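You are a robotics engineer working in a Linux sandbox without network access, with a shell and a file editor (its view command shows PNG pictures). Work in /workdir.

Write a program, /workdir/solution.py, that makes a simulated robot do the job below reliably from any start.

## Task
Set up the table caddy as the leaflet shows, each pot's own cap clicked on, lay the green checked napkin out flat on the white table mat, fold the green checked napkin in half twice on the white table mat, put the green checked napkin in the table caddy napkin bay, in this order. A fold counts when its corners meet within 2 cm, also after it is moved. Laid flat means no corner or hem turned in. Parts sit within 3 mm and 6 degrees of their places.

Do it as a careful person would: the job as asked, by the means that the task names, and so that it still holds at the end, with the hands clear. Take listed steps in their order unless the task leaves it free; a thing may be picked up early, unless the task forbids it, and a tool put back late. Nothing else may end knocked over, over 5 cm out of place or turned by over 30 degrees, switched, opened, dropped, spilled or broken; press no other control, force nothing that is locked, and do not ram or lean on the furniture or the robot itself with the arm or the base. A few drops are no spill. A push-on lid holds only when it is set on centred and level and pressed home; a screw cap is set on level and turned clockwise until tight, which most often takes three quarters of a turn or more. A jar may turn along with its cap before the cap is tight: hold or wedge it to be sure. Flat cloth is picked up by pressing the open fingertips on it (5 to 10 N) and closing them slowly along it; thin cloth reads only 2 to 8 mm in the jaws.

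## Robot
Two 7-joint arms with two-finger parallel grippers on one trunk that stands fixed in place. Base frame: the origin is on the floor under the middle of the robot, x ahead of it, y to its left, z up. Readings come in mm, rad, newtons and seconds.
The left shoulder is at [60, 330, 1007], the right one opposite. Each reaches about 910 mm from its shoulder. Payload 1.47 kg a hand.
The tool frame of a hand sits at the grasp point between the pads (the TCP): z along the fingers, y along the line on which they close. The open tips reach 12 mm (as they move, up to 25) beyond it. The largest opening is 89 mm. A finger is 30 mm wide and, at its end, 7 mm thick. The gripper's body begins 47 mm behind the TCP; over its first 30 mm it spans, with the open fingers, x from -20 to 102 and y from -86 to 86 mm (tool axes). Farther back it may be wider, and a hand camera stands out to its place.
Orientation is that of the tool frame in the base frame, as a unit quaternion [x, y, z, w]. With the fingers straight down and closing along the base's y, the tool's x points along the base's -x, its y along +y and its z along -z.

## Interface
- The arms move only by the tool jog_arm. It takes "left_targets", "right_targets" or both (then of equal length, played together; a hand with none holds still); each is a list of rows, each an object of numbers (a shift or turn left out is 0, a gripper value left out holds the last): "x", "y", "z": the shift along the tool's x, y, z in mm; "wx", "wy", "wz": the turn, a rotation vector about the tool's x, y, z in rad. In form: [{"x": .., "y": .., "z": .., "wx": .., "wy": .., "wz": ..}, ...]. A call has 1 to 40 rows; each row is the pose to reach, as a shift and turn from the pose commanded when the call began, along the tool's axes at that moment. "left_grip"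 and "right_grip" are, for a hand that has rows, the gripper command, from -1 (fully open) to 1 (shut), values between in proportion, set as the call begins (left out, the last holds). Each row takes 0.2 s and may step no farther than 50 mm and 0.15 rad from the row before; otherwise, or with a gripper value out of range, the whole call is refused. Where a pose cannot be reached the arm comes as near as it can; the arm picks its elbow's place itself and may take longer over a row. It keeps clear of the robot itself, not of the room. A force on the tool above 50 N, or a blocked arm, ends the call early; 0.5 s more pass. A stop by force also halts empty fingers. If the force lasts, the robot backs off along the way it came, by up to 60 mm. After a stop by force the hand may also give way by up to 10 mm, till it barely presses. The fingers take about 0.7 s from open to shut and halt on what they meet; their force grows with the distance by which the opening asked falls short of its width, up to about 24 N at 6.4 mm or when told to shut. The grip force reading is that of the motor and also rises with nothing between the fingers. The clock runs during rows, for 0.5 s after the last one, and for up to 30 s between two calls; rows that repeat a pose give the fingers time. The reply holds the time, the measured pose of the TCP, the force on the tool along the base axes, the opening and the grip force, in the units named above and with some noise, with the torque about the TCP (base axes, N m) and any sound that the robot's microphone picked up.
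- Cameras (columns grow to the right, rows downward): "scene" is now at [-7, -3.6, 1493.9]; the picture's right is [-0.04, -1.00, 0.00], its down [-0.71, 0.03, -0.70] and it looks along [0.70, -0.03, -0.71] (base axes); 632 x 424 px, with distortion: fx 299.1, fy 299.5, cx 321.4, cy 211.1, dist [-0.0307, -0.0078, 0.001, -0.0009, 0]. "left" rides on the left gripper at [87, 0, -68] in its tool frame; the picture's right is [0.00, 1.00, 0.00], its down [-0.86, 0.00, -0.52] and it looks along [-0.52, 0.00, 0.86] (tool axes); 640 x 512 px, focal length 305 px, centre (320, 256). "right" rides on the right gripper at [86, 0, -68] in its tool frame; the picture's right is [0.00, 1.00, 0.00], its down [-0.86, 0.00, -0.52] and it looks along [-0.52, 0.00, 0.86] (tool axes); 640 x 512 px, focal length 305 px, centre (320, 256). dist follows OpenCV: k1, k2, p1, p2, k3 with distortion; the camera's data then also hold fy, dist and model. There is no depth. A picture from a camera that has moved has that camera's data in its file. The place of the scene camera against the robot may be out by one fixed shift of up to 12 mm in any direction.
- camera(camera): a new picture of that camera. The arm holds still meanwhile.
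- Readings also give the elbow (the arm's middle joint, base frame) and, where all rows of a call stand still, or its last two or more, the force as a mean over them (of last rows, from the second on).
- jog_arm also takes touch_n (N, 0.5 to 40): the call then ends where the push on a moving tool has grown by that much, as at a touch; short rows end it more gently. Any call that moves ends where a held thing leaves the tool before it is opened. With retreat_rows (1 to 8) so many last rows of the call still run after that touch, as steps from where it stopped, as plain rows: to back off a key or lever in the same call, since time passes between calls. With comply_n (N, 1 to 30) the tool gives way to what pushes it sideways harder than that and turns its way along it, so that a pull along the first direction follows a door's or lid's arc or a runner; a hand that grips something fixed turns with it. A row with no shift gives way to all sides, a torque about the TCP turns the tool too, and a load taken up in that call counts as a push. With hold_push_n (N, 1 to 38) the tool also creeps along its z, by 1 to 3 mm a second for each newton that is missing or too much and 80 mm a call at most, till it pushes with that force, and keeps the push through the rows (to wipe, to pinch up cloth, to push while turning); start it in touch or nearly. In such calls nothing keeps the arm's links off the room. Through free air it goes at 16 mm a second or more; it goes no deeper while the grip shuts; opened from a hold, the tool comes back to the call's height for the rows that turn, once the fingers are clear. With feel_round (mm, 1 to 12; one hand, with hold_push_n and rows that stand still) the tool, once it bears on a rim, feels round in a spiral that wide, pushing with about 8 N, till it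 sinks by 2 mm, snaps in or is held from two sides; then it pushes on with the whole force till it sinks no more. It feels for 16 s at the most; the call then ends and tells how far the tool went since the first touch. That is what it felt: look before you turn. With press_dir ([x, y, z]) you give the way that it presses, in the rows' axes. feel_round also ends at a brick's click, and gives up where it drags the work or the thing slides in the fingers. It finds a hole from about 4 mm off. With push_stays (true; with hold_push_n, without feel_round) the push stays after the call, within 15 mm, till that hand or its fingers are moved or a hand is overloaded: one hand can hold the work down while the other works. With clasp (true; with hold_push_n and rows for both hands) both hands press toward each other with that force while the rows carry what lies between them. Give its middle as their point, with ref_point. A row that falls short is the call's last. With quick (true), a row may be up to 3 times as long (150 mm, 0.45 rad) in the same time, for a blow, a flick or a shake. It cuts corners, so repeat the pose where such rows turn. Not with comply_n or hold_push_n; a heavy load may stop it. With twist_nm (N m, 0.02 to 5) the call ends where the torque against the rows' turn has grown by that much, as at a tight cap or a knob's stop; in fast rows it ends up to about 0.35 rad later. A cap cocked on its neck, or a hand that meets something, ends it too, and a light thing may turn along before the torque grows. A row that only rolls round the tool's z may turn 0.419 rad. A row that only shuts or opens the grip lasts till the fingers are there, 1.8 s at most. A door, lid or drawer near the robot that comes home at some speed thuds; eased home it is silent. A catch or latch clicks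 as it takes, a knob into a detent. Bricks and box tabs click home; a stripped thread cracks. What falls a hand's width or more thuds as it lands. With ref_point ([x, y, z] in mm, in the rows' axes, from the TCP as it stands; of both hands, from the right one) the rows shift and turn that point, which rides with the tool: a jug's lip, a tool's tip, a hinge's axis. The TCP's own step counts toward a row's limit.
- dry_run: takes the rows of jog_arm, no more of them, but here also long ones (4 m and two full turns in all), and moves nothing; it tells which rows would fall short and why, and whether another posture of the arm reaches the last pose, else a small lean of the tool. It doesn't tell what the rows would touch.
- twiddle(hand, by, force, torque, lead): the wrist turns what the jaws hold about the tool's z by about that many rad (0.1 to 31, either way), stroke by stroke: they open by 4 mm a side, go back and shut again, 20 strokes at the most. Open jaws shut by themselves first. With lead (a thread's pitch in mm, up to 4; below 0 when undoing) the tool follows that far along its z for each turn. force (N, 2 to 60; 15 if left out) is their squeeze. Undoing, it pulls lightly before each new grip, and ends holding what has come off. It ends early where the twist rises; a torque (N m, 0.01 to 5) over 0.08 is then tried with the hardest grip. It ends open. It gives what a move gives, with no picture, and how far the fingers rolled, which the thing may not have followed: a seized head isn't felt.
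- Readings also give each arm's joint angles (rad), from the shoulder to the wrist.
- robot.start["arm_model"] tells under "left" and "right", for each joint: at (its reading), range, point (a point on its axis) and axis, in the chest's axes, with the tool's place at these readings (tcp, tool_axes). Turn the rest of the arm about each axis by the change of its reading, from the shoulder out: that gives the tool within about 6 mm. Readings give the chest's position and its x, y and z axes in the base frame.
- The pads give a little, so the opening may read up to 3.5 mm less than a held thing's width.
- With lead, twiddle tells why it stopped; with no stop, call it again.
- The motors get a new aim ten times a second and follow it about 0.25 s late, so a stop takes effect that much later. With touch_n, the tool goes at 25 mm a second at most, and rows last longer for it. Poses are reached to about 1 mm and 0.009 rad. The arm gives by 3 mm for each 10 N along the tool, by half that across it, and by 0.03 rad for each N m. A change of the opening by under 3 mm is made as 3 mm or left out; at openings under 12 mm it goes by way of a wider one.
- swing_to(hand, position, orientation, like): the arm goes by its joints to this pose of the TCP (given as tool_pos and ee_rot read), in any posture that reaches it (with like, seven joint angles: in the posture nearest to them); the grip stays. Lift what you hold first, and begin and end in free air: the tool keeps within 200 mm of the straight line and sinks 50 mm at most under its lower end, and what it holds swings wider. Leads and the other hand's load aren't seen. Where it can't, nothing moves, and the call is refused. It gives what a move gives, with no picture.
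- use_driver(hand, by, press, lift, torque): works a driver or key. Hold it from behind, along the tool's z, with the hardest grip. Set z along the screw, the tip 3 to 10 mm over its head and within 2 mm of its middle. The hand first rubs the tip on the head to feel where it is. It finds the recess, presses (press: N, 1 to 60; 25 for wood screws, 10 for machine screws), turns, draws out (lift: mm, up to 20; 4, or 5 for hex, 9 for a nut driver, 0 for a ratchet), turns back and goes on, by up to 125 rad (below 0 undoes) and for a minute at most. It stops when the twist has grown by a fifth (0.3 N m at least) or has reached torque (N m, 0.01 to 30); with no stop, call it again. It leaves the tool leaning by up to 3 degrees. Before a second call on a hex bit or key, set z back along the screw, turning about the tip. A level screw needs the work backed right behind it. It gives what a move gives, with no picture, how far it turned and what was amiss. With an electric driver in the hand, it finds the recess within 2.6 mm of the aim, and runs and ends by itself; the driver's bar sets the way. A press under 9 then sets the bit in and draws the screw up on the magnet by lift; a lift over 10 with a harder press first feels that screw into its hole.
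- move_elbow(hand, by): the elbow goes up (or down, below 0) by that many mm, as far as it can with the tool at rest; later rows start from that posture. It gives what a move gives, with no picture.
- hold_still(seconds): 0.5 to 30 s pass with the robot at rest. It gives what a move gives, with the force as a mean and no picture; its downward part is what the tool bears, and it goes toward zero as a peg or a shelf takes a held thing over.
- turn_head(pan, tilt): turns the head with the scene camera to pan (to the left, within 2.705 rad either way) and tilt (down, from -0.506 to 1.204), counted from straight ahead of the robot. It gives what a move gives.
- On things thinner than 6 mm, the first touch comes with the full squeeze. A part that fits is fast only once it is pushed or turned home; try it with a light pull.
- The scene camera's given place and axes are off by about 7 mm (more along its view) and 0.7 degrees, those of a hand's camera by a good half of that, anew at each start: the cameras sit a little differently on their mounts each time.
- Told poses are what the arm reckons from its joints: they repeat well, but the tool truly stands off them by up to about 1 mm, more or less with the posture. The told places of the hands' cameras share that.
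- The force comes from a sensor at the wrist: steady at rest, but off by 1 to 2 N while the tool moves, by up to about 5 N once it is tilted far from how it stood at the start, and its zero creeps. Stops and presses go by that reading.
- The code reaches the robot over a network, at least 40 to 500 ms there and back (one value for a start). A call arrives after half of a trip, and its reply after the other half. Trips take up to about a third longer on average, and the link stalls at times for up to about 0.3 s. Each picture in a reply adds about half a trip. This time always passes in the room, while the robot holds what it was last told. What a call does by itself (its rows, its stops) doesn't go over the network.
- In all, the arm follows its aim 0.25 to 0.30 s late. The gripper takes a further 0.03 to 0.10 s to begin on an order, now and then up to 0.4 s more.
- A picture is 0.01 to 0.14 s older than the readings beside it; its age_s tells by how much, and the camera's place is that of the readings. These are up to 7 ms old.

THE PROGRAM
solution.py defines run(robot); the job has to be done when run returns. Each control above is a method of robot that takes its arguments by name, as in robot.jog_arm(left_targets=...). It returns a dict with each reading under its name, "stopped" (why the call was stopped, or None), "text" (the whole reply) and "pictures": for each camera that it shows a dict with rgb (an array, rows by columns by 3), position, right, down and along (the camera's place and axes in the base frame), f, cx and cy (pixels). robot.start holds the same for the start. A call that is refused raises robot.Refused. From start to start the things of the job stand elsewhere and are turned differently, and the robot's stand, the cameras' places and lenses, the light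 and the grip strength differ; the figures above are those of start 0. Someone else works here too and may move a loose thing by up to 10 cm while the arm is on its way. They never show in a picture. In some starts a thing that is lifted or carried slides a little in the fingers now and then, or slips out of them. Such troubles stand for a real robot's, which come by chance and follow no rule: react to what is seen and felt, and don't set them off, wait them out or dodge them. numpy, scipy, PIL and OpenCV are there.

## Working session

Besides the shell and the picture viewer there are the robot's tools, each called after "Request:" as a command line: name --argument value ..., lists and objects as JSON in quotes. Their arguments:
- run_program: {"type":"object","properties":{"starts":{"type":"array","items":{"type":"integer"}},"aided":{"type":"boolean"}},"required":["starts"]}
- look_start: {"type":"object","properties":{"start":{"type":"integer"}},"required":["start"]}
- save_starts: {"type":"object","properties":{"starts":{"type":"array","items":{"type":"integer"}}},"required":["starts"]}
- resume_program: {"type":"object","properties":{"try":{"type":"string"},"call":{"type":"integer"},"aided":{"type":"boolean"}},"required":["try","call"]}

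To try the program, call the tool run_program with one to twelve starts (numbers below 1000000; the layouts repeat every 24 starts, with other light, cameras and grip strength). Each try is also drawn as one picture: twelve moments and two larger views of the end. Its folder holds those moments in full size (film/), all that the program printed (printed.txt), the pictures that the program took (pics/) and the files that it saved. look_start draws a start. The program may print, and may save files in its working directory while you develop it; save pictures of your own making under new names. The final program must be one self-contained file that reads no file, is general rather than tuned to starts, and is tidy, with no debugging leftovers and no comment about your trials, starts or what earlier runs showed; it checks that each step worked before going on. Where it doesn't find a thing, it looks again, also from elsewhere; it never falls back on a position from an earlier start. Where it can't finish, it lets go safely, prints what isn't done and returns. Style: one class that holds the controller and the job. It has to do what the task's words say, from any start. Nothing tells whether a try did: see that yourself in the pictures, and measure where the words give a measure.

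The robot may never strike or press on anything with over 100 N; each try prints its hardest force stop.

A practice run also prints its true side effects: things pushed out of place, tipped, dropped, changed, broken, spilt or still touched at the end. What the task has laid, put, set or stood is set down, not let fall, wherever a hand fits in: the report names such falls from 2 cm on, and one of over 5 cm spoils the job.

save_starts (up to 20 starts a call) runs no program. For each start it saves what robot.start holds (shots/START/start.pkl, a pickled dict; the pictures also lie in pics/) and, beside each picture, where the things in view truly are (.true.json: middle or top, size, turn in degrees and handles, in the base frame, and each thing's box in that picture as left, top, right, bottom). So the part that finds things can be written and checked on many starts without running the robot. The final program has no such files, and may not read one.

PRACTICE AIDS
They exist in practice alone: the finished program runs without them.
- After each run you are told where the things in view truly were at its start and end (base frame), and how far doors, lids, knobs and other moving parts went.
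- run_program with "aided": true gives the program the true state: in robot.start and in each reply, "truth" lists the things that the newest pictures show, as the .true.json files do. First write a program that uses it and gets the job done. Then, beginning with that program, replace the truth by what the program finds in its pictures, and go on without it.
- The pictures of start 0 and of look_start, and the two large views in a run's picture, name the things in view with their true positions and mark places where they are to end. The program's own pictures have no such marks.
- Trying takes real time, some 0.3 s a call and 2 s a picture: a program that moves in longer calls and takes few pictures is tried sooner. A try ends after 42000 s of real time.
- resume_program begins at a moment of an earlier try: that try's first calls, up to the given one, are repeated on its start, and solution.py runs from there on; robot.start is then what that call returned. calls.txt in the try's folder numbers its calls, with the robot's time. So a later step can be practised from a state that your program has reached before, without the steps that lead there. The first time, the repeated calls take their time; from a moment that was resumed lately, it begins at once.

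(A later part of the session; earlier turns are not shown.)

```bash
cd /workdir; ls; ls src dev tools; wc -l src/* dev/* tools/*; nproc; free -g
```

```text
__pycache__
dev
pics
runs
shots
solution.py
src
start0
tools
view
dev:
base.py
core.py
e1.py
e2.py
e3.py
e4.py
e5.py
e6.py
e7.py
e8.py
e9.py
fit.py
hook.py
p1.py
vis.py
which.py

src:
a_head.py
b_arms.py
c_sight.py
d_caddy.py
z_job.py

tools:
build.sh
corners.py
geo.py
logs.sh
mock.py
multi.py
sheet.py
starts.py
    95 src/a_head.py
   129 src/b_arms.py
   166 src/c_sight.py
   250 src/d_caddy.py
    48 src/z_job.py
   116 dev/base.py
   129 dev/core.py
    24 dev/e1.py
    20 dev/e2.py
    21 dev/e3.py
    38 dev/e4.py
    82 dev/e5.py
    72 dev/e6.py
   106 dev/e7.py
   136 dev/e8.py
    70 dev/e9.py
   113 dev/fit.py
    47 dev/hook.py
    58 dev/p1.py
    33 dev/vis.py
     4 dev/which.py
     4 tools/build.sh
    12 tools/corners.py
    34 tools/geo.py
     2 tools/logs.sh
    37 tools/mock.py
    30 tools/multi.py
    15 tools/sheet.py
    15 tools/starts.py
  1906 total
2
               total        used        free      shared  buff/cache   available
Mem:               3           0           3           0           0           3
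Swap:              0           0           0
```

```bash
cd /workdir; cat src/a_head.py src/b_arms.py
```

```text
"""Set up the table caddy, then spread the napkin, fold it twice and lay it in the caddy's bay.

Lengths are in mm and angles in degrees, in the robot's base frame. A hand's pose is
[x, y, z, yaw, lean x, lean y]: the place of its closed fingertips, the heading of its camera
side, and the way and angle that the fingers point off straight down.
"""
import cv2
import numpy as np
from scipy.ndimage import gaussian_filter1d
from scipy.optimize import least_squares
from scipy.spatial.transform import Rotation

LEFT, RIGHT = 'left', 'right'
HANDS = (LEFT, RIGHT)
SHOULDER = {LEFT: np.array([60., 330., 1007.]), RIGHT: np.array([60., -330., 1007.])}
UPPER_ARM, FOREARM, WRIST_OFFSET, WRIST_TO_TIP = 297.7, 351.2, 76., 271.
TIP = 24.                        # from the TCP to the closed fingertips
CAMERA = np.array([86., 0., -68. - TIP])
WIDE = 89.
UP = np.array([0., 0., 1.])

# Heights of the table, the parts board, the caddy's floor, its wells' rim and a fitted cap's foot.
TABLE, BOARD, FLOOR, RIM, CAP_SEAT = 740., 748., 746., 762., 797.
WELL_PITCH = 66.
COLOURS = ('white', 'red', 'green')          # salt, pepper, picks: the leaflet's order, left to right
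CAP_HOLES = {'white': (8, 7.3), 'red': (8, 7.3), 'green': (1, 9.)}   # count, distance from the middle

# Round things as convex pieces, each a list of rings (radius, height).
NECK = [[(15, 49.8), (15, 58.4), (13.6, 60)], [(11.9, 60)]]
SHAPES = {
    'pot': [[(17.4, 0), (17.9, 1), (17.9, 49.8)]] + NECK,
    'sunk pot': [[(17.9, RIM - FLOOR), (17.9, 49.8)]] + NECK,
    'cap': [[(18, 0), (17.6, 12.1), (16.1, 14)], [(16.1, 14)]],
    'well': [[(18.6, 0)]],
}
CIRCLE = np.array([[np.cos(a), np.sin(a), 0] for a in np.linspace(0, 2 * np.pi, 48, endpoint=False)])

# The table as a grid of places to search.
CELL = 2.
GRID = np.stack(np.meshgrid(np.arange(440, 1020, CELL), np.arange(-680, 560, CELL), indexing='ij'), -1)


def unit(v):
    return np.asarray(v, float) / max(np.linalg.norm(v), 1e-9)


def gap(a, b):
    """Distance between two places, seen from above."""
    return float(np.hypot(a[0] - b[0], a[1] - b[1]))


def heading(v):
    return float(np.degrees(np.arctan2(v[1], v[0])))


def toward(angle):
    return np.array([np.cos(np.radians(angle)), np.sin(np.radians(angle))])


def wrap(angle, period=360):
    return (angle + period / 2) % period - period / 2


def pose(xy, z, yaw, lean=(0, 0)):
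    return np.array([xy[0], xy[1], z, yaw, lean[0], lean[1]], float)


def moved(q, shift):
    return q + np.r_[shift, np.zeros(len(q) - len(shift))]


def raised(q, dz):
    return moved(q, dz * UP)


def attitude(q):
    """The tool frame's orientation at a pose."""
    return (Rotation.from_rotvec([q[5], -q[4], 0], degrees=True)
            * Rotation.from_euler('xz', [180, q[3]], degrees=True))


class CaddyJob:
    """Drives both arms through the job. A step that goes wrong raises RuntimeError and is tried again."""

    def __init__(self, robot):
        self.robot = robot
        self.state = dict(robot.start)
        self.heard_snap = False
        self.mount = np.zeros(6)         # how the right camera sits off its told place
        self.views_taken = 0
        self.caddy = None                # (middle well, heading from the wells into the bay)
        self.slots = ['well'] * 3        # what tops each well: 'well', 'sunk pot' or 'cap'
        self.parts = {}                  # (kind, colour): foot of a part that is still loose
        self.board_yaw = 0.
        self.carried = None              # (foot in the tool frame, where it was taken from)

    # ------------------------------------------------------------------ arms

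    def call(self, name, **args):
        try:
            reply = getattr(self.robot, name)(**args)
        except self.robot.Refused as refusal:
            raise RuntimeError(f'{name} was refused: {refusal}') from refusal
        self.state.update(reply)
        self.heard_snap |= any('heard' in line and ('snap' in line or 'click' in line)
                               for line in reply['text'].splitlines())
        return reply

    def frame(self, hand):
        return np.array(self.state[hand + '_tool_pos'], float), Rotation.from_quat(self.state[hand + '_ee_rot'])

    def width(self, hand):
        return self.state[hand + '_grip_width']

    def at(self, hand):
        """The hand's measured pose."""
        tcp, turn = self.frame(hand)
        fingers = turn.apply(UP)
        lean = unit(fingers[:2]) * np.degrees(np.arccos(np.clip(-fingers[2], -1, 1)))
        upright = Rotation.from_rotvec([lean[1], -lean[0], 0], degrees=True).inv() * turn
        tip = tcp + TIP * fingers
        outward = heading(tip - SHOULDER[hand])
        return pose(tip, tip[2], outward + wrap(heading(upright.apply([1, 0, 0])) - outward), lean)

    @staticmethod
    def posture(hand, q):
        """How far the wrist is from the shoulder at a pose, and how far the upper arm tips forward."""
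        fingers = attitude(q).apply(UP)
        wrist = q[:3] - WRIST_TO_TIP * fingers - SHOULDER[hand]
        wrist -= WRIST_OFFSET * unit(wrist - fingers * (wrist @ fingers))
        span = np.linalg.norm(wrist)
        bend = (UPPER_ARM ** 2 + span ** 2 - FOREARM ** 2) / (2 * UPPER_ARM * span)
        return span, np.degrees(np.arccos(wrist[2] / span) - np.arccos(np.clip(bend, -1, 1)))

    def within_reach(self, hand, q, span):
        """The pose, leant outward till the arm reaches it or inward till the elbow stays in front."""
        if span is None:
            return q
        q = q.copy()
        offset = q[:3] - SHOULDER[hand]
        outward = unit(offset[:2])
        most = 74 + heading([np.linalg.norm(offset[:2]), offset[2]])
        while self.posture(hand, q)[0] > span and q[4:] @ outward < most:
            q[4:] += 0.5 * outward
        while self.posture(hand, q)[1] < 26.2 and self.posture(hand, q)[0] < span - 3 and q[4:] @ outward > -40:
            q[4:] -= 0.5 * outward
        return q

    def rows_along(self, paths, step, span):
        """Tool frames, a row apart, along each hand's list of poses; span None keeps their leans."""
        def frames(poses):
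            return {h: (q[:3] - TIP * attitude(q).apply(UP), attitude(q)) for h, q in poses.items()}

        def pieces(a, b, length, angle):
            return int(np.ceil(max(max(np.linalg.norm(b[h][0] - a[h][0]) / length,
                                       (a[h][1].inv() * b[h][1]).magnitude() / angle, 1e-6) for h in a)))

        here = {h: self.at(h) for h in paths}
        knots = [{h: self.frame(h) for h in paths}]
        for leg in zip(*paths.values()):
            there = {h: self.within_reach(h, q, span) for h, q in zip(paths, leg)}
            count = max(pieces(frames(here), frames(there), step, 0.14),
                        *(int(abs(there[h][3] - here[h][3]) / 8) + 1 for h in paths))
            knots += [frames({h: self.within_reach(h, here[h] + (there[h] - here[h]) * i / count, span and span + 15)
                              for h in paths}) for i in range(1, count)] + [frames(there)]
            here = there
        rows = []
        for a, b in zip(knots, knots[1:]):
            count = pieces(a, b, min(49, 1.3 * step), 0.147)
            rows += [{h: (a[h][0] + (b[h][0] - a[h][0]) * i / count,
                          a[h][1] * Rotation.from_rotvec((a[h][1].inv() * b[h][1]).as_rotvec() * i / count))
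                      for h in paths} for i in range(1, count + 1)]
        return rows

    def jog(self, rows, grip, **options):
        """Play rows of tool frames in one call; grip is the opening that all its hands take."""
        for hand in rows[0]:
            tcp, turn = self.frame(hand)
            steps = [np.r_[turn.inv().apply(row[hand][0] - tcp), (turn.inv() * row[hand][1]).as_rotvec()] for row in rows]
            options[hand + '_targets'] = [dict(zip(('x', 'y', 'z', 'wx', 'wy', 'wz'), s.tolist())) for s in steps]
            if grip is not None:
                options[hand + '_grip'] = 1 - 2 * grip / WIDE
        return self.call('jog_arm', **options)['stopped']

    def move(self, paths, grip=None, step=48, span=605, wait=0):
        """Take the hands through their poses in free air, after so many rows of waiting for the grip."""
        rows = [{h: self.frame(h) for h in paths}] * wait + self.rows_along(paths, step, span)
        while rows:
            stopped = self.jog(rows[:40], grip)
            if stopped:
                raise RuntimeError(f'a move was stopped: {stopped}')
            rows = rows[39:] if len(rows) > 40 else []

    def shift(self, shifts, rows=1, grip=None, **options):
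        """Shift the hands in straight lines; returns why the call ended early, if it did."""
        start = {h: self.frame(h) for h in shifts}
        return self.jog([{h: (start[h][0] + np.asarray(shifts[h], float) * i / rows, start[h][1]) for h in shifts}
                         for i in range(1, rows + 1)], grip, **options)

    def grip(self, hand, opening):
        self.shift({hand: 0 * UP}, grip=opening)

    def rise(self, hands, z, grip=None):
        """Take the hands straight up to at least this height."""
        for _ in range(3):
            lacking = {h: max(z - self.at(h)[2], 0) * UP for h in hands}
            most = max(shift[2] for shift in lacking.values())
            if most < 5 or not self.shift(lacking, int(most / 40) + 1, grip):
                return

    def press_down(self, hand):
        """Straight down, in the hand's tool axes."""
        return self.frame(hand)[1].inv().apply(-UP).tolist()

    def swing(self, hand, q):
        """Go to a pose by the joints, ending with the elbow up and in front."""
        q = self.within_reach(hand, q, 605)
        outward, side = heading(q[:3] - SHOULDER[hand]), -1 if hand == LEFT else 1
        like = [side * np.radians(outward), 0.4, 0, 1.4, 0, 1.0, -side * np.radians(wrap(q[3] - outward))]
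        try:
            self.call('swing_to', hand=hand, position=(q[:3] - TIP * attitude(q).apply(UP)).tolist(),
                      orientation=attitude(q).as_quat().tolist(), like=like)
        except RuntimeError:
            self.move({hand: [q]})
```

```bash
cd /workdir; cat src/c_sight.py
```

```text
    # ------------------------------------------------------------------ sight

    def look(self):
        """A picture from the right hand's camera, with the log of its colours and the hand's state."""
        told = self.call('camera', camera=RIGHT)['pictures'][RIGHT]
        return self.remounted({
            'told': np.array([told[k] for k in ('position', 'right', 'down', 'along')], float),
            'lens': np.array([[told['f'], 0, told['cx']], [0, told.get('fy', told['f']), told['cy']], [0, 0, 1]]),
            'dist': np.array(told.get('dist', np.zeros(5)), float),
            'log': np.log(cv2.GaussianBlur(told['rgb'].astype(np.float32), (0, 0), 0.7) + 12),
            'hand': self.frame(RIGHT), 'opening': self.width(RIGHT)}, self.mount)

    @staticmethod
    def remounted(pic, mount):
        """The picture with its camera's place corrected by a shift and a turn (as a shift at 300 mm)."""
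        axes = pic['told'][1:]
        return {**pic, 'eye': pic['told'][0] + mount[:3] @ axes,
                'axes': Rotation.from_rotvec(mount[3:] / 300).as_matrix() @ axes}

    @staticmethod
    def view_from(eye, yaw, lean=31):
        """The pose that puts the camera at a place; with the full lean it looks straight down."""
        q = pose(eye, eye[2], yaw, lean * toward(yaw))
        return moved(q, -attitude(q).apply(CAMERA))

    @staticmethod
    def project(pic, points):
        seen = (points - pic['eye']) @ pic['axes'].T
        x, y = (np.clip(seen[..., i] / np.maximum(seen[..., 2], 1), -2, 2) for i in (0, 1))
        k1, k2, p1, p2, k3 = pic['dist']
        r = x * x + y * y
        bent = np.stack([x * k + 2 * p1 * x * y + p2 * (r + 2 * x * x), y * k + p1 * (r + 2 * y * y) + 2 * p2 * x * y], -1)
        return bent * pic['lens'].diagonal()[:2] + pic['lens'][:2, 2]

    @staticmethod
    def rays(pic, pixels):
        flat = cv2.undistortPoints(np.asarray(pixels, float)[:, None], pic['lens'], pic['dist'])[:, 0]
        return flat @ pic['axes'][:2] + pic['axes'][2]

    @staticmethod
    def sample(image, pixels):
        pixels = np.asarray(pixels, np.float32)
        values = cv2.remap(image, pixels.reshape(-1, pixels.shape[-2], 2), None, cv2.INTER_LINEAR,
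                           borderMode=cv2.BORDER_REPLICATE)
        return values.reshape(pixels.shape[:-1] + image.shape[2:])

    def in_view(self, pic, points):
        """Which points lie in the picture and are not behind the hand's own fingers."""
        pixels = self.project(pic, points)
        rows, columns = pic['log'].shape[:2]
        clear = (pixels > 2).all(-1) & (pixels < [columns - 3, 0.91 * rows]).all(-1)
        tcp, turn = pic['hand']
        eye, way = (pic['eye'] - tcp) @ turn.as_matrix(), (points - pic['eye']) @ turn.as_matrix()
        for face in (17, 6, -6, -17):
            _, across, along = np.moveaxis(eye + way * (face - eye[0]) / np.minimum(way[..., :1], -1e-3), -1, 0)
            beside = np.abs(across) - pic['opening'] / 2
            clear &= ~((along < TIP) & (beside > -1.5) & (beside < 12 + 0.8 * (TIP - along)))
        return clear

    def plan_view(self, pic, image, z):
        """The image laid on the table grid at a height, and which of the grid the picture shows."""
        points = np.dstack([GRID, np.full(GRID.shape[:2], z)])
        return self.sample(image, self.project(pic, points)), self.in_view(pic, points)

    @staticmethod
    def tint(pic, colour):
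        """How much each pixel has a part's colour, from 0 to 1."""
        red, green, blue = np.moveaxis(pic['log'], 2, 0)
        if colour == 'white':
            share = np.minimum((blue - np.median(blue) - 0.35) / 0.2, (blue - red + 0.5) / 0.15)
        else:
            share = (red - green - 0.45) / 0.15 if colour == 'red' else (green - red - 0.02) / 0.12
        return np.clip(share, 0, 1).astype(np.float32)

    @staticmethod
    def ring_mean(plan, inner, outer):
        size = int(outer / CELL) + 1
        radius = np.hypot(*np.mgrid[-size:size + 1, -size:size + 1]) * CELL
        kernel = ((radius >= inner) & (radius <= outer)).astype(np.float32)
        return cv2.filter2D(plan.astype(np.float32), -1, kernel / kernel.sum())

    def top_map(self, pics, kind, colour, foot):
        """For each place, how well such a thing's top fits there in all pictures that show the place."""
        z, maps = foot + SHAPES[kind][-1][0][1], []
        for pic in pics:
            if kind == 'well':
                plan, shown = self.plan_view(pic, pic['log'][..., 1], z)
                fits = np.minimum(2 * (self.ring_mean(plan, 20, 25) - self.ring_mean(plan, 10, 17)), 1)
            else:
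                plan, shown = self.plan_view(pic, self.tint(pic, colour), z)
                filled = cv2.morphologyEx(plan, cv2.MORPH_CLOSE, np.ones((13, 13)))
                fits = self.ring_mean(filled, 0, 14) - 0.7 * self.ring_mean(plan, 19, 24)
            maps.append(np.where(self.ring_mean(shown, 0, 18) > 0.8, fits, 9))
        views = np.sum(np.array(maps) < 9, axis=0)
        weight = np.select([views == 0, views < min(2, len(pics))], [0, 0.3 if kind == 'pot' else 0.8], 1)
        return (np.maximum(np.min(maps, axis=0), 0) * weight).astype(np.float32)

    def outline(self, pic, kind, foot, turn):
        """Pixels along a round thing's visible edges, and their outward normals."""
        pixels, normals = np.zeros((0, 2)), np.zeros((0, 2))
        for piece in SHAPES[kind]:
            rings = foot + turn.apply(np.vstack([radius * CIRCLE + z * UP for radius, z in piece]))
            hull = cv2.convexHull(self.project(pic, rings).astype(np.float32))[:, 0]
            sides = np.roll(hull, -1, axis=0) - hull
            ends = np.r_[0, np.cumsum(np.linalg.norm(sides, axis=1))]
            walked = np.arange(0, ends[-1], 2.5)
            side = np.searchsorted(ends, walked, 'right') - 1
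            along = sides[side] / np.diff(ends)[side, None]
            edge, outward = hull[side] + along * (walked - ends[side])[:, None], along[:, ::-1] * [1, -1]
            bare = (pixels @ outward.T - (edge * outward).sum(1) > -1).any(1)
            pixels, normals = np.vstack([pixels[bare], edge]), np.vstack([normals[bare], outward])
        return pixels, normals

    def fit(self, pic, kind, foot, reach, rise=0., turn=Rotation.identity()):
        """Move a thing's outline onto the picture's edges. Returns its foot and the edges' support."""
        guess = foot = np.array(foot, float)
        for scale in (1, 0.4, 0.12):
            if not self.in_view(pic, foot + turn.apply(SHAPES[kind][-1][0][1] * UP + 12 * CIRCLE)).any():
                return foot, 0.
            pixels, normals = self.outline(pic, kind, foot, turn)
            sight = foot + turn.apply(0.7 * SHAPES[kind][0][-1][1] * UP) - pic['eye']
            depth = sight @ pic['axes'][2]
            points = pic['eye'] + self.rays(pic, pixels) * depth
            shown = self.in_view(pic, points)
            if shown.mean() < 0.5:
                return foot, 0.
            pixels, normals, points = pixels[shown], normals[shown], points[shown]
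            slopes = np.array([((self.project(pic, points + axis) - pixels) * normals).sum(1) for axis in np.eye(3)])
            steps = np.linspace(-scale, scale, 15)
            shifts = np.stack(np.meshgrid(steps * reach, steps * reach, steps * rise if rise else 0), -1).reshape(-1, 3)
            shifts[:, :2] += shifts[:, 2:] * sight[:2] / sight[2]
            offsets = shifts @ slopes
            line = np.arange(offsets.min() - 1, offsets.max() + 1, 0.25)
            half = max(0.7, reach * scale * pic['lens'][0, 0] / depth / 7)
            outer, inner = (self.sample(pic['log'], pixels[:, None] + (line + d)[:, None] * normals[:, None])
                            for d in (half, -half))
            contrast = np.linalg.norm(outer - inner, axis=2)
            edges = contrast / (contrast + 0.3)
            support = edges[np.arange(len(pixels)), np.rint((offsets - line[0]) * 4).astype(int)].mean(1)
            best = np.argmax(support - 0.005 * np.linalg.norm(foot + shifts - guess, axis=1))
            foot = foot + shifts[best]
        return foot, support[best]

    def confirm(self, pic, kind, colour, foot, reach=7., rise=0.):
        """The thing's exact foot if the picture shows it near there, else None."""
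        foot, support = self.fit(pic, kind, foot, reach, rise)
        top = foot + SHAPES[kind][-1][0][1] * UP

        def ring(image, radius):
            return self.sample(image, self.project(pic, top + radius * CIRCLE)).mean()

        if kind == 'well':
            likely = ring(pic['log'][..., 1], 22) - ring(pic['log'][..., 1], 15) > 0.2
        else:
            likely = ring(self.tint(pic, colour), 13.3) > 0.3
        return foot if likely and support > 0.27 else None

    def hole_heading(self, pic, colour, foot):
        """The direction from a cap's middle to its hole, or to one of its ring of holes."""
        count, distance = CAP_HOLES[colour]
        ring = np.c_[toward(np.arange(360.)).T, np.zeros(360)]
        points = foot + 14 * UP + (distance + np.linspace(-1, 1, 5))[:, None, None] * ring
        shade = self.sample(pic['log'].mean(2), self.project(pic, points)).mean(0).reshape(count, -1).mean(0)
        return float(np.argmin(gaussian_filter1d(shade, 6, mode='wrap') - gaussian_filter1d(shade, 25, mode='wrap')))
```

```bash
cd /workdir; cat src/d_caddy.py src/z_job.py dev/hook.py tools/build.sh
```

```text
    # ------------------------------------------------------------------ finding the caddy and its parts

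    def slot(self, index, kind=None):
        """The foot of what tops a well, or of such a thing once it is there."""
        middle, inward = self.caddy
        z = {'well': RIM, 'sunk pot': FLOOR, 'cap': CAP_SEAT}[kind or self.slots[index]]
        return np.r_[middle + (1 - index) * WELL_PITCH * toward(inward + 90), z]

    def find_caddy(self, pics):
        """Search for the row of wells, with what stands in them. Returns whether it was found."""
        feet = {'well': RIM, 'sunk pot': FLOOR, 'cap': CAP_SEAT}
        maps = [self.top_map(pics, kind, colour, feet[kind]) for kind, colour in zip(self.slots, COLOURS)]
        best = (0.3, None)
        for inward in range(-60, 61, 2):
            dx, dy = toward(inward + 90) * WELL_PITCH / CELL
            row = np.prod([cv2.warpAffine(m, np.array([[1, 0, k * dy], [0, 1, k * dx]]), m.shape[::-1])
                           for m, k in zip(maps, (-1, 0, 1))], axis=0) ** (1 / 3)
            if row.max() > best[0]:
                best = (row.max(), (GRID.reshape(-1, 2)[row.argmax()], inward))
        if best[1] is None:
            return False
        self.caddy = best[1]
        return any(self.track_caddy(pic, 2) for pic in pics)

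    def track_caddy(self, pic, least):
        """Correct the caddy's place if the picture shows at least so many wells' tops near it."""
        found = {i: self.confirm(pic, self.slots[i], COLOURS[i], self.slot(i)) for i in range(3)}
        found = {i: foot[:2] for i, foot in found.items() if foot is not None}
        if len(found) < least:
            return False
        inward = heading(found[min(found)] - found[max(found)]) - 90 if len(found) > 1 else self.caddy[1]
        self.caddy = (np.mean([xy - (1 - i) * WELL_PITCH * toward(inward + 90) for i, xy in found.items()], axis=0), inward)
        return True

    def find_parts(self, pics):
        """Search for the pots and caps that are still loose."""
        self.parts = {}
        for index, colour in enumerate(COLOURS):
            pot = self.slot(index)
            for kind in {'well': ('pot', 'cap'), 'sunk pot': ('cap',), 'cap': ()}[self.slots[index]]:
                tops = self.top_map(pics, kind, colour, BOARD)
                tops[np.linalg.norm(GRID - pot[:2], axis=2) < 35] = 0
                best = 0
                for _ in range(5):
                    likeness, foot = tops.max(), np.r_[GRID.reshape(-1, 2)[tops.argmax()], BOARD]
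                    tops[np.linalg.norm(GRID - foot[:2], axis=2) < 25] = 0
                    feet = [self.confirm(pic, kind, colour, foot, 10) for pic in pics if likeness > 0.25]
                    feet = [foot for foot in feet if foot is not None]
                    if likeness * len(feet) > best:
                        best, self.parts[kind, colour] = likeness * len(feet), np.median(feet, axis=0)
                pot = self.parts.get((kind, colour), pot)

    def calibrate(self, pics):
        """Work out how the camera sits on the hand from how the wells and parts agree between pictures."""
        things = [('well', None, self.slot(i)) for i in range(3)] + [(*key, foot) for key, foot in self.parts.items()]
        feet = np.array([foot for _, _, foot in things])
        tops = np.array([SHAPES[kind][0][-1][1] * UP for kind, _, _ in things])
        for reach in (10, 4):
            sightings = []
            for pic in (self.remounted(p, self.mount) for p in pics):
                found = {i: self.confirm(pic, kind, colour, feet[i], reach) for i, (kind, colour, _) in enumerate(things)
                         if self.in_view(pic, feet[i] + tops[i] + 20 * CIRCLE).all()}
                sightings += [(pic, i, self.project(pic, foot + tops[i])) for i, foot in found.items() if foot is not None]

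            def misfit(v):
                points = np.c_[v[6:].reshape(-1, 2), feet[:, 2]] + tops
                return np.concatenate([v[:6] / 15] + [self.project(self.remounted(pic, v[:6]), points[i]) - pixel
                                                      for pic, i, pixel in sightings])

            solution = least_squares(misfit, np.r_[self.mount, feet[:, :2].ravel()], loss='soft_l1', f_scale=0.5).x
            self.mount, feet[:, :2] = solution[:6], solution[6:].reshape(-1, 2)

    def survey(self, need=None):
        """Look at the caddy and the loose parts from three sides, and from elsewhere while one is missing."""
        self.rise([RIGHT], 880)
        for aside in ((0, 0), (30, -90), (0, 130), (-40, 330)):
            pics = []
            for eye, yaw, lean in (((660, -320, 1060), -70, 31), ((700, -450, 1040), 0, 22), ((680, -280, 1060), 90, 25)):
                self.move({RIGHT: [self.view_from(moved(np.array(eye, float), aside), yaw, lean)]},
                          None if self.carried else WIDE)
                pics.append(self.look())
            if not self.find_caddy(pics) and (need is None or self.caddy is None):
                continue
            self.find_parts(pics)
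            if not self.mount.any():
                self.calibrate(pics)
                pics = [self.remounted(pic, self.mount) for pic in pics]
                self.find_caddy(pics)
                self.find_parts(pics)
            if need is None or need in self.parts:
                return
        raise RuntimeError('the %s was not found' % (' '.join(need[::-1]) if need else 'caddy'))

    # ------------------------------------------------------------------ pots and caps

    def grip_pose(self, point, goal, turn):
        """The least tilted pose that grips a round part at a point and, turned, also reaches its goal."""
        for tilt in range(0, 36, 2):
            for swerve in (0, -15, 15, -30, -45, -60):
                yaw = self.board_yaw + swerve
                ends = [pose(p, p[2], a, tilt * toward(a)) for p, a in ((point, yaw), (goal, yaw + turn))]
                if all(self.posture(RIGHT, raised(q, dz))[0] < 618 for q in ends for dz in (0, 90)):
                    return ends[0]
        raise RuntimeError('a part is out of reach')

    def wanted_turn(self, pic=None, colour=None, foot=None, usual=None):
        """How far a part is to be turned: from the board's way to the caddy's, a cap with its holes in line."""
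        usual = self.caddy[1] + 90 - self.board_yaw if usual is None else usual
        if pic is None:
            return usual
        holes = self.caddy[1] - 90 - self.hole_heading(pic, colour, foot)
        return usual + wrap(holes - usual, 360 / CAP_HOLES[colour][0])

    def held_foot(self):
        tcp, turn = self.frame(RIGHT)
        return tcp + turn.apply(self.carried[0])

    def carrying_pose(self, foot, turn=0.):
        """The pose that brings the held part's foot to a place, turned about the vertical."""
        q = self.at(RIGHT)
        q = pose(foot, foot[2], q[3] + turn, np.linalg.norm(q[4:]) * toward(heading(q[4:]) + turn))
        return moved(q, attitude(q).apply(TIP * UP - self.carried[0]))

    def check_held(self):
        if not 30 < self.width(RIGHT) < 40:
            raise RuntimeError('the part is not in the fingers')

    def pick_part(self, kind, colour):
        """Grip a loose pot or cap. Returns how far it is to be turned."""
        if (kind, colour) not in self.parts:
            self.survey((kind, colour))
        foot = self.parts.pop((kind, colour))
        hold = (27 if kind == 'pot' else 2) * UP
        goal = self.slot(COLOURS.index(colour), 'sunk pot' if kind == 'pot' else 'cap') + hold
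        turn = self.wanted_turn()
        q = self.grip_pose(foot + hold, goal, turn)
        hover = pose(q, foot[2] + (100 if kind == 'pot' else 75), q[3], q[4:])
        self.rise([RIGHT], 850)
        self.move({RIGHT: [pose(q, max(hover[2], 850), q[3], q[4:]), hover]}, 58, span=None)
        pic = self.look()
        foot = self.confirm(pic, kind, colour, foot, 8, 12)
        if foot is None:
            raise RuntimeError(f'the {colour} {kind} is not where it was seen')
        level = min((TABLE, BOARD, RIM), key=lambda z: abs(z - foot[2]))
        if abs(level - foot[2]) < 5:
            foot = pic['eye'] + (foot - pic['eye']) * (level - pic['eye'][2]) / (foot[2] - pic['eye'][2])
            foot = self.fit(pic, kind, foot, 3)[0]
        if kind == 'cap':
            turn = self.wanted_turn(pic, colour, foot)
        q = self.grip_pose(foot + hold, goal, turn)
        q = raised(q, 0 if kind == 'pot' else 13 * np.sin(np.radians(np.linalg.norm(q[4:]))))
        self.move({RIGHT: [raised(q, 45 if kind == 'pot' else 24)]}, step=30, span=None)
        if kind == 'pot':
            blocked = self.shift({RIGHT: q[:3] - self.at(RIGHT)[:3]}, 8, touch_n=5)
        else:
            self.shift({RIGHT: q[:3] - self.at(RIGHT)[:3] - (8 if foot[2] < RIM + 5 else 0) * UP}, 12, touch_n=3)
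            blocked = self.at(RIGHT)[2] > q[2] + 5
            if foot[2] < RIM + 5:
                self.shift({RIGHT: 3.5 * UP})
        if blocked:
            raise RuntimeError(f'the fingers met something above the {colour} {kind}')
        self.grip(RIGHT, 0)
        self.check_held()
        tcp, tool = self.frame(RIGHT)
        self.carried = (tool.inv().apply(foot - tcp) * [1, 0, 1], q)
        return turn

    def carry(self, foot, turn, low):
        """Take the held part to a place, at the low height where no pot stands in the way."""
        start = self.held_foot()
        way = np.linspace(start[:2], foot[:2], 30)
        pots = [xy for (kind, _), xy in self.parts.items() if kind == 'pot']
        pots += [self.slot(i) for i in range(3) if self.slots[i] != 'well']
        z = 826 if any(gap(p, pot) < 50 for p in way for pot in pots) else low
        self.move({RIGHT: [self.carrying_pose(np.r_[start[:2], max(z, start[2])]),
                           self.carrying_pose(np.r_[foot[:2], z], turn)]}, step=35, span=None)
        self.check_held()

    def seat_part(self, kind, colour, turn):
        """Put the held pot in its well, or the held cap on its pot, and let go."""
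        index = COLOURS.index(colour)
        rim, seat, push = (RIM, FLOOR, 6) if kind == 'pot' else (FLOOR + 60, CAP_SEAT + 1, 13)
        yaw = self.at(RIGHT)[3] + turn - self.caddy[1]
        for _ in range(4):
            aim = yaw + self.caddy[1]
            self.carry(self.slot(index)[:2] - 34 * toward(aim), aim - self.at(RIGHT)[3], rim + 20)
            pic = self.look()
            target = self.confirm(pic, self.slots[index], colour, self.slot(index), 9)
            if target is None:
                self.survey()
                self.move({RIGHT: [pose(self.slot(index), 900, aim, np.linalg.norm(self.carried[1][4:]) * toward(aim))]}, span=None)
                continue
            self.track_caddy(pic, 1)
            foot, support = self.fit(pic, kind, self.held_foot(), 6, 9)
            if support > 0.25:
                tcp, tool = self.frame(RIGHT)
                self.carried = (tool.inv().apply(foot - tcp), self.carried[1])
            turn = self.wanted_turn(pic, colour, foot, 0.) if kind == 'cap' else 0.
            self.move({RIGHT: [self.carrying_pose(np.r_[target[:2], z], turn) for z in (foot[2], rim + 4)]}, step=25, span=None)
            self.shift({RIGHT: np.r_[target[:2], seat - 4] - self.held_foot()}, 9, touch_n=push)
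            if self.held_foot()[2] > seat + 4:
                self.shift({RIGHT: 0 * UP}, 2, hold_push_n=max(push, 10), press_dir=self.press_down(RIGHT), feel_round=4)
            self.check_held()
            if self.held_foot()[2] < seat + 4:
                self.grip(RIGHT, 52)
                self.carried = None
                return
        raise RuntimeError(f'the {colour} {kind} did not go into its place')

    def put_pot(self, colour):
        index = COLOURS.index(colour)
        self.seat_part('pot', colour, self.pick_part('pot', colour))
        self.rise([RIGHT], 850)
        if self.confirm(self.look(), 'sunk pot', colour, self.slot(index, 'sunk pot'), 6) is None:
            raise RuntimeError(f'the {colour} pot is not standing in its well')
        self.slots[index] = 'sunk pot'

    def put_cap(self, colour):
        """Set a cap on its pot, turn its holes in line and press it till it clicks."""
        index = COLOURS.index(colour)
        turn = self.pick_part('cap', colour)
        self.heard_snap = False
        self.seat_part('cap', colour, turn)
        q = self.at(RIGHT)
        for tries_left in (2, 1, 0):
            self.rise([RIGHT], 860)
            pic = self.look()
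            foot = self.confirm(pic, 'cap', colour, self.slot(index, 'cap') + UP, 6)
            if foot is None:
                raise RuntimeError(f'the {colour} cap is not sitting on its pot')
            turn = self.wanted_turn(pic, colour, foot, 0.)
            if abs(turn) < 3.5 or not tries_left:
                break
            self.move({RIGHT: [pose(foot, q[2] + dz, q[3], q[4:]) for dz in (30, 0)]}, step=25, span=None)
            self.grip(RIGHT, 0)
            q = pose(foot, q[2], q[3] + turn, np.linalg.norm(q[4:]) * toward(heading(q[4:]) + turn))
            self.move({RIGHT: [q]}, span=None)
            self.grip(RIGHT, 52)
        self.move({RIGHT: [pose(foot, foot[2] + dz, q[3]) for dz in (45, 19)]}, 0, step=25, span=625, wait=2)
        for force in (30, 40, 40):
            self.shift({RIGHT: -24 * UP}, 14, touch_n=force)
            pressed = self.at(RIGHT)[2] < CAP_SEAT + 18
            if self.heard_snap:
                break
        self.rise([RIGHT], 860)
        if not (self.heard_snap and pressed):
            self.parts['cap', colour] = foot
            raise RuntimeError(f'the {colour} cap did not click on')
        self.slots[index] = 'cap'

    # ------------------------------------------------------------------ the job

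    def let_go(self):
        """Set down what the hands hold and take them clear."""
        if self.carried and self.width(RIGHT) > 30:
            taken = self.carried[1]
            self.rise([RIGHT], 860)
            self.move({RIGHT: [pose(taken, 860, taken[3], taken[4:]), raised(taken, 18)]}, span=None)
            self.shift({RIGHT: -30 * UP}, 8, touch_n=4)
        self.carried = None
        self.grip(RIGHT, 58)
        self.rise(HANDS, 880)

    def attempt(self, step, tries, *args):
        """Do a step, starting it over from a new look if it goes wrong."""
        for tries_left in reversed(range(tries)):
            try:
                return step(*args)
            except RuntimeError as trouble:
                print('Trouble:', trouble)
                self.let_go()
                if not tries_left:
                    raise

    def set_up_caddy(self):
        self.swing(LEFT, pose((680, 390), 900, 0))
        self.swing(RIGHT, self.view_from((660, -320, 1060), -70))
        self.attempt(self.survey, 2)
        if ('pot', 'white') in self.parts and ('pot', 'green') in self.parts:
            self.board_yaw = np.clip(heading(self.parts['pot', 'green'] - self.parts['pot', 'white']), -25, 25)
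        for step in (self.put_pot, self.put_cap):
            for colour in COLOURS:
                self.attempt(step, 5, colour)

    def run(self):
        steps = [('set up the caddy', self.set_up_caddy)]
        for done, (_, step) in enumerate(steps):
            try:
                step()
            except RuntimeError:
                print('Not done:', ', '.join(name for name, _ in steps[done:]))
                return
        print('Done.')


def run(robot):
    CaddyJob(robot).run()


# ---- development only
import pickle, sys, builtins, traceback
np.set_printoptions(precision=1, suppress=True, linewidth=200, legacy='1.25')
LOG = open('log.txt', 'w')
def log(*a): LOG.write(' '.join(map(str, a)) + '\n'); LOG.flush()
def print(*a): log('>>>', *a); builtins.print(*a)
def chain():
    f, out = sys._getframe(2), []
    while f:
        if f.f_code.co_name not in ('call', 'jog', 'attempt', 'run', 'look', '<module>') and isinstance(f.f_locals.get('self'), CaddyJob): out.append(f.f_code.co_name)
        f = f.f_back
    return out
class Dev(CaddyJob):
    n = 0; calls = 0; truth = {}; tag = None
    def call(self, name, **a):
        r = super().call(name, **a); self.calls += 1; S = self.state
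        self.truth = {**self.truth, **{t['name']: t for t in r.get('truth') or []}}
        notes = [l[:110] for l in r['text'].split('\n') if l != 'taken' and 'as much as was asked' not in l and not l.startswith(('time', 'left_', 'right_', 'chest', 'head', 'left joints', 'right joints', 'stops so', 'hardest press', 'the force on the tool changed'))]
        if name != 'camera':
            hs = [h for h in HANDS if h + '_targets' in a or a.get('hand') == h]
            log(f"#{self.calls} t={S['time']:.0f} {'<'.join(chain()[:2])}", *[f"{h[0]}{self.at(h).round().astype(int).tolist()} w={self.width(h)} Fz={S[h+'_force'][2]}".replace(', ', ',') for h in hs], *['! ' + l for l in notes])
            if S['left_elbow'][1] > 385 and S['time'] > 6: log('   ! ELBOW', S['left_elbow'], S['left_joint angles'])
        return r
    def look(self):
        pic = super().look(); self.n += 1; name = self.tag or chain()[0]; self.tag = None
        pickle.dump({'pic': self.state['pictures'][RIGHT], 'truth': self.state.get('truth'), 'mount': self.mount, 'read': {k: v for k, v in self.state.items() if k not in ('pictures', 'truth', 'text', 'arm_model')}}, open(f'p{self.n:02d}_{name}.pkl', 'wb'))
        t = [t for t in self.state.get('truth') or [] if 'napkin' in t['name'] and 'own_corners' in t]
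        log(f'   look p{self.n:02d}_{name} after #{self.calls}')
        if t and self.slots == ['cap'] * 3: log('   napkin', name, t[0]['own_corners'], t[0]['lies_open'], t[0]['top_z'])
        return pic
    def confirm(self, pic, kind, colour, foot, reach=7., rise=0.):
        r = super().confirm(pic, kind, colour, foot, reach, rise)
        if chain()[0] not in ('calibrate', 'track_caddy', 'find_parts'): log('   confirm', kind, colour, np.array(foot), '->', r, round(float(self.fit(pic, kind, foot, reach, rise)[1]), 2))
        return r
    def calibrate(self, pics): super().calibrate(pics); log('   mount', self.mount)
    def find_parts(self, pics): super().find_parts(pics); log('   caddy', self.caddy, {k[1][0] + k[0]: v[:2] for k, v in self.parts.items()})
    def wanted_turn(self, *a):
        r = super().wanted_turn(*a)
        if a: log('   turn', round(r, 1))
        return r
def run(robot):
    job = Dev(robot)
    try: main(job)
    except Exception: log(traceback.format_exc()); builtins.print('CRASH', traceback.format_exc()[-60:])
def main(job): job.run()
# build.sh [final | extra dev files...]
cd /workdir
if [ "$1" = final ]; then cat src/*.py > solution.py; else cat src/*.py dev/hook.py "$@" > solution.py; fi
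python3 -m py_compile solution.py && wc -l solution.py
```

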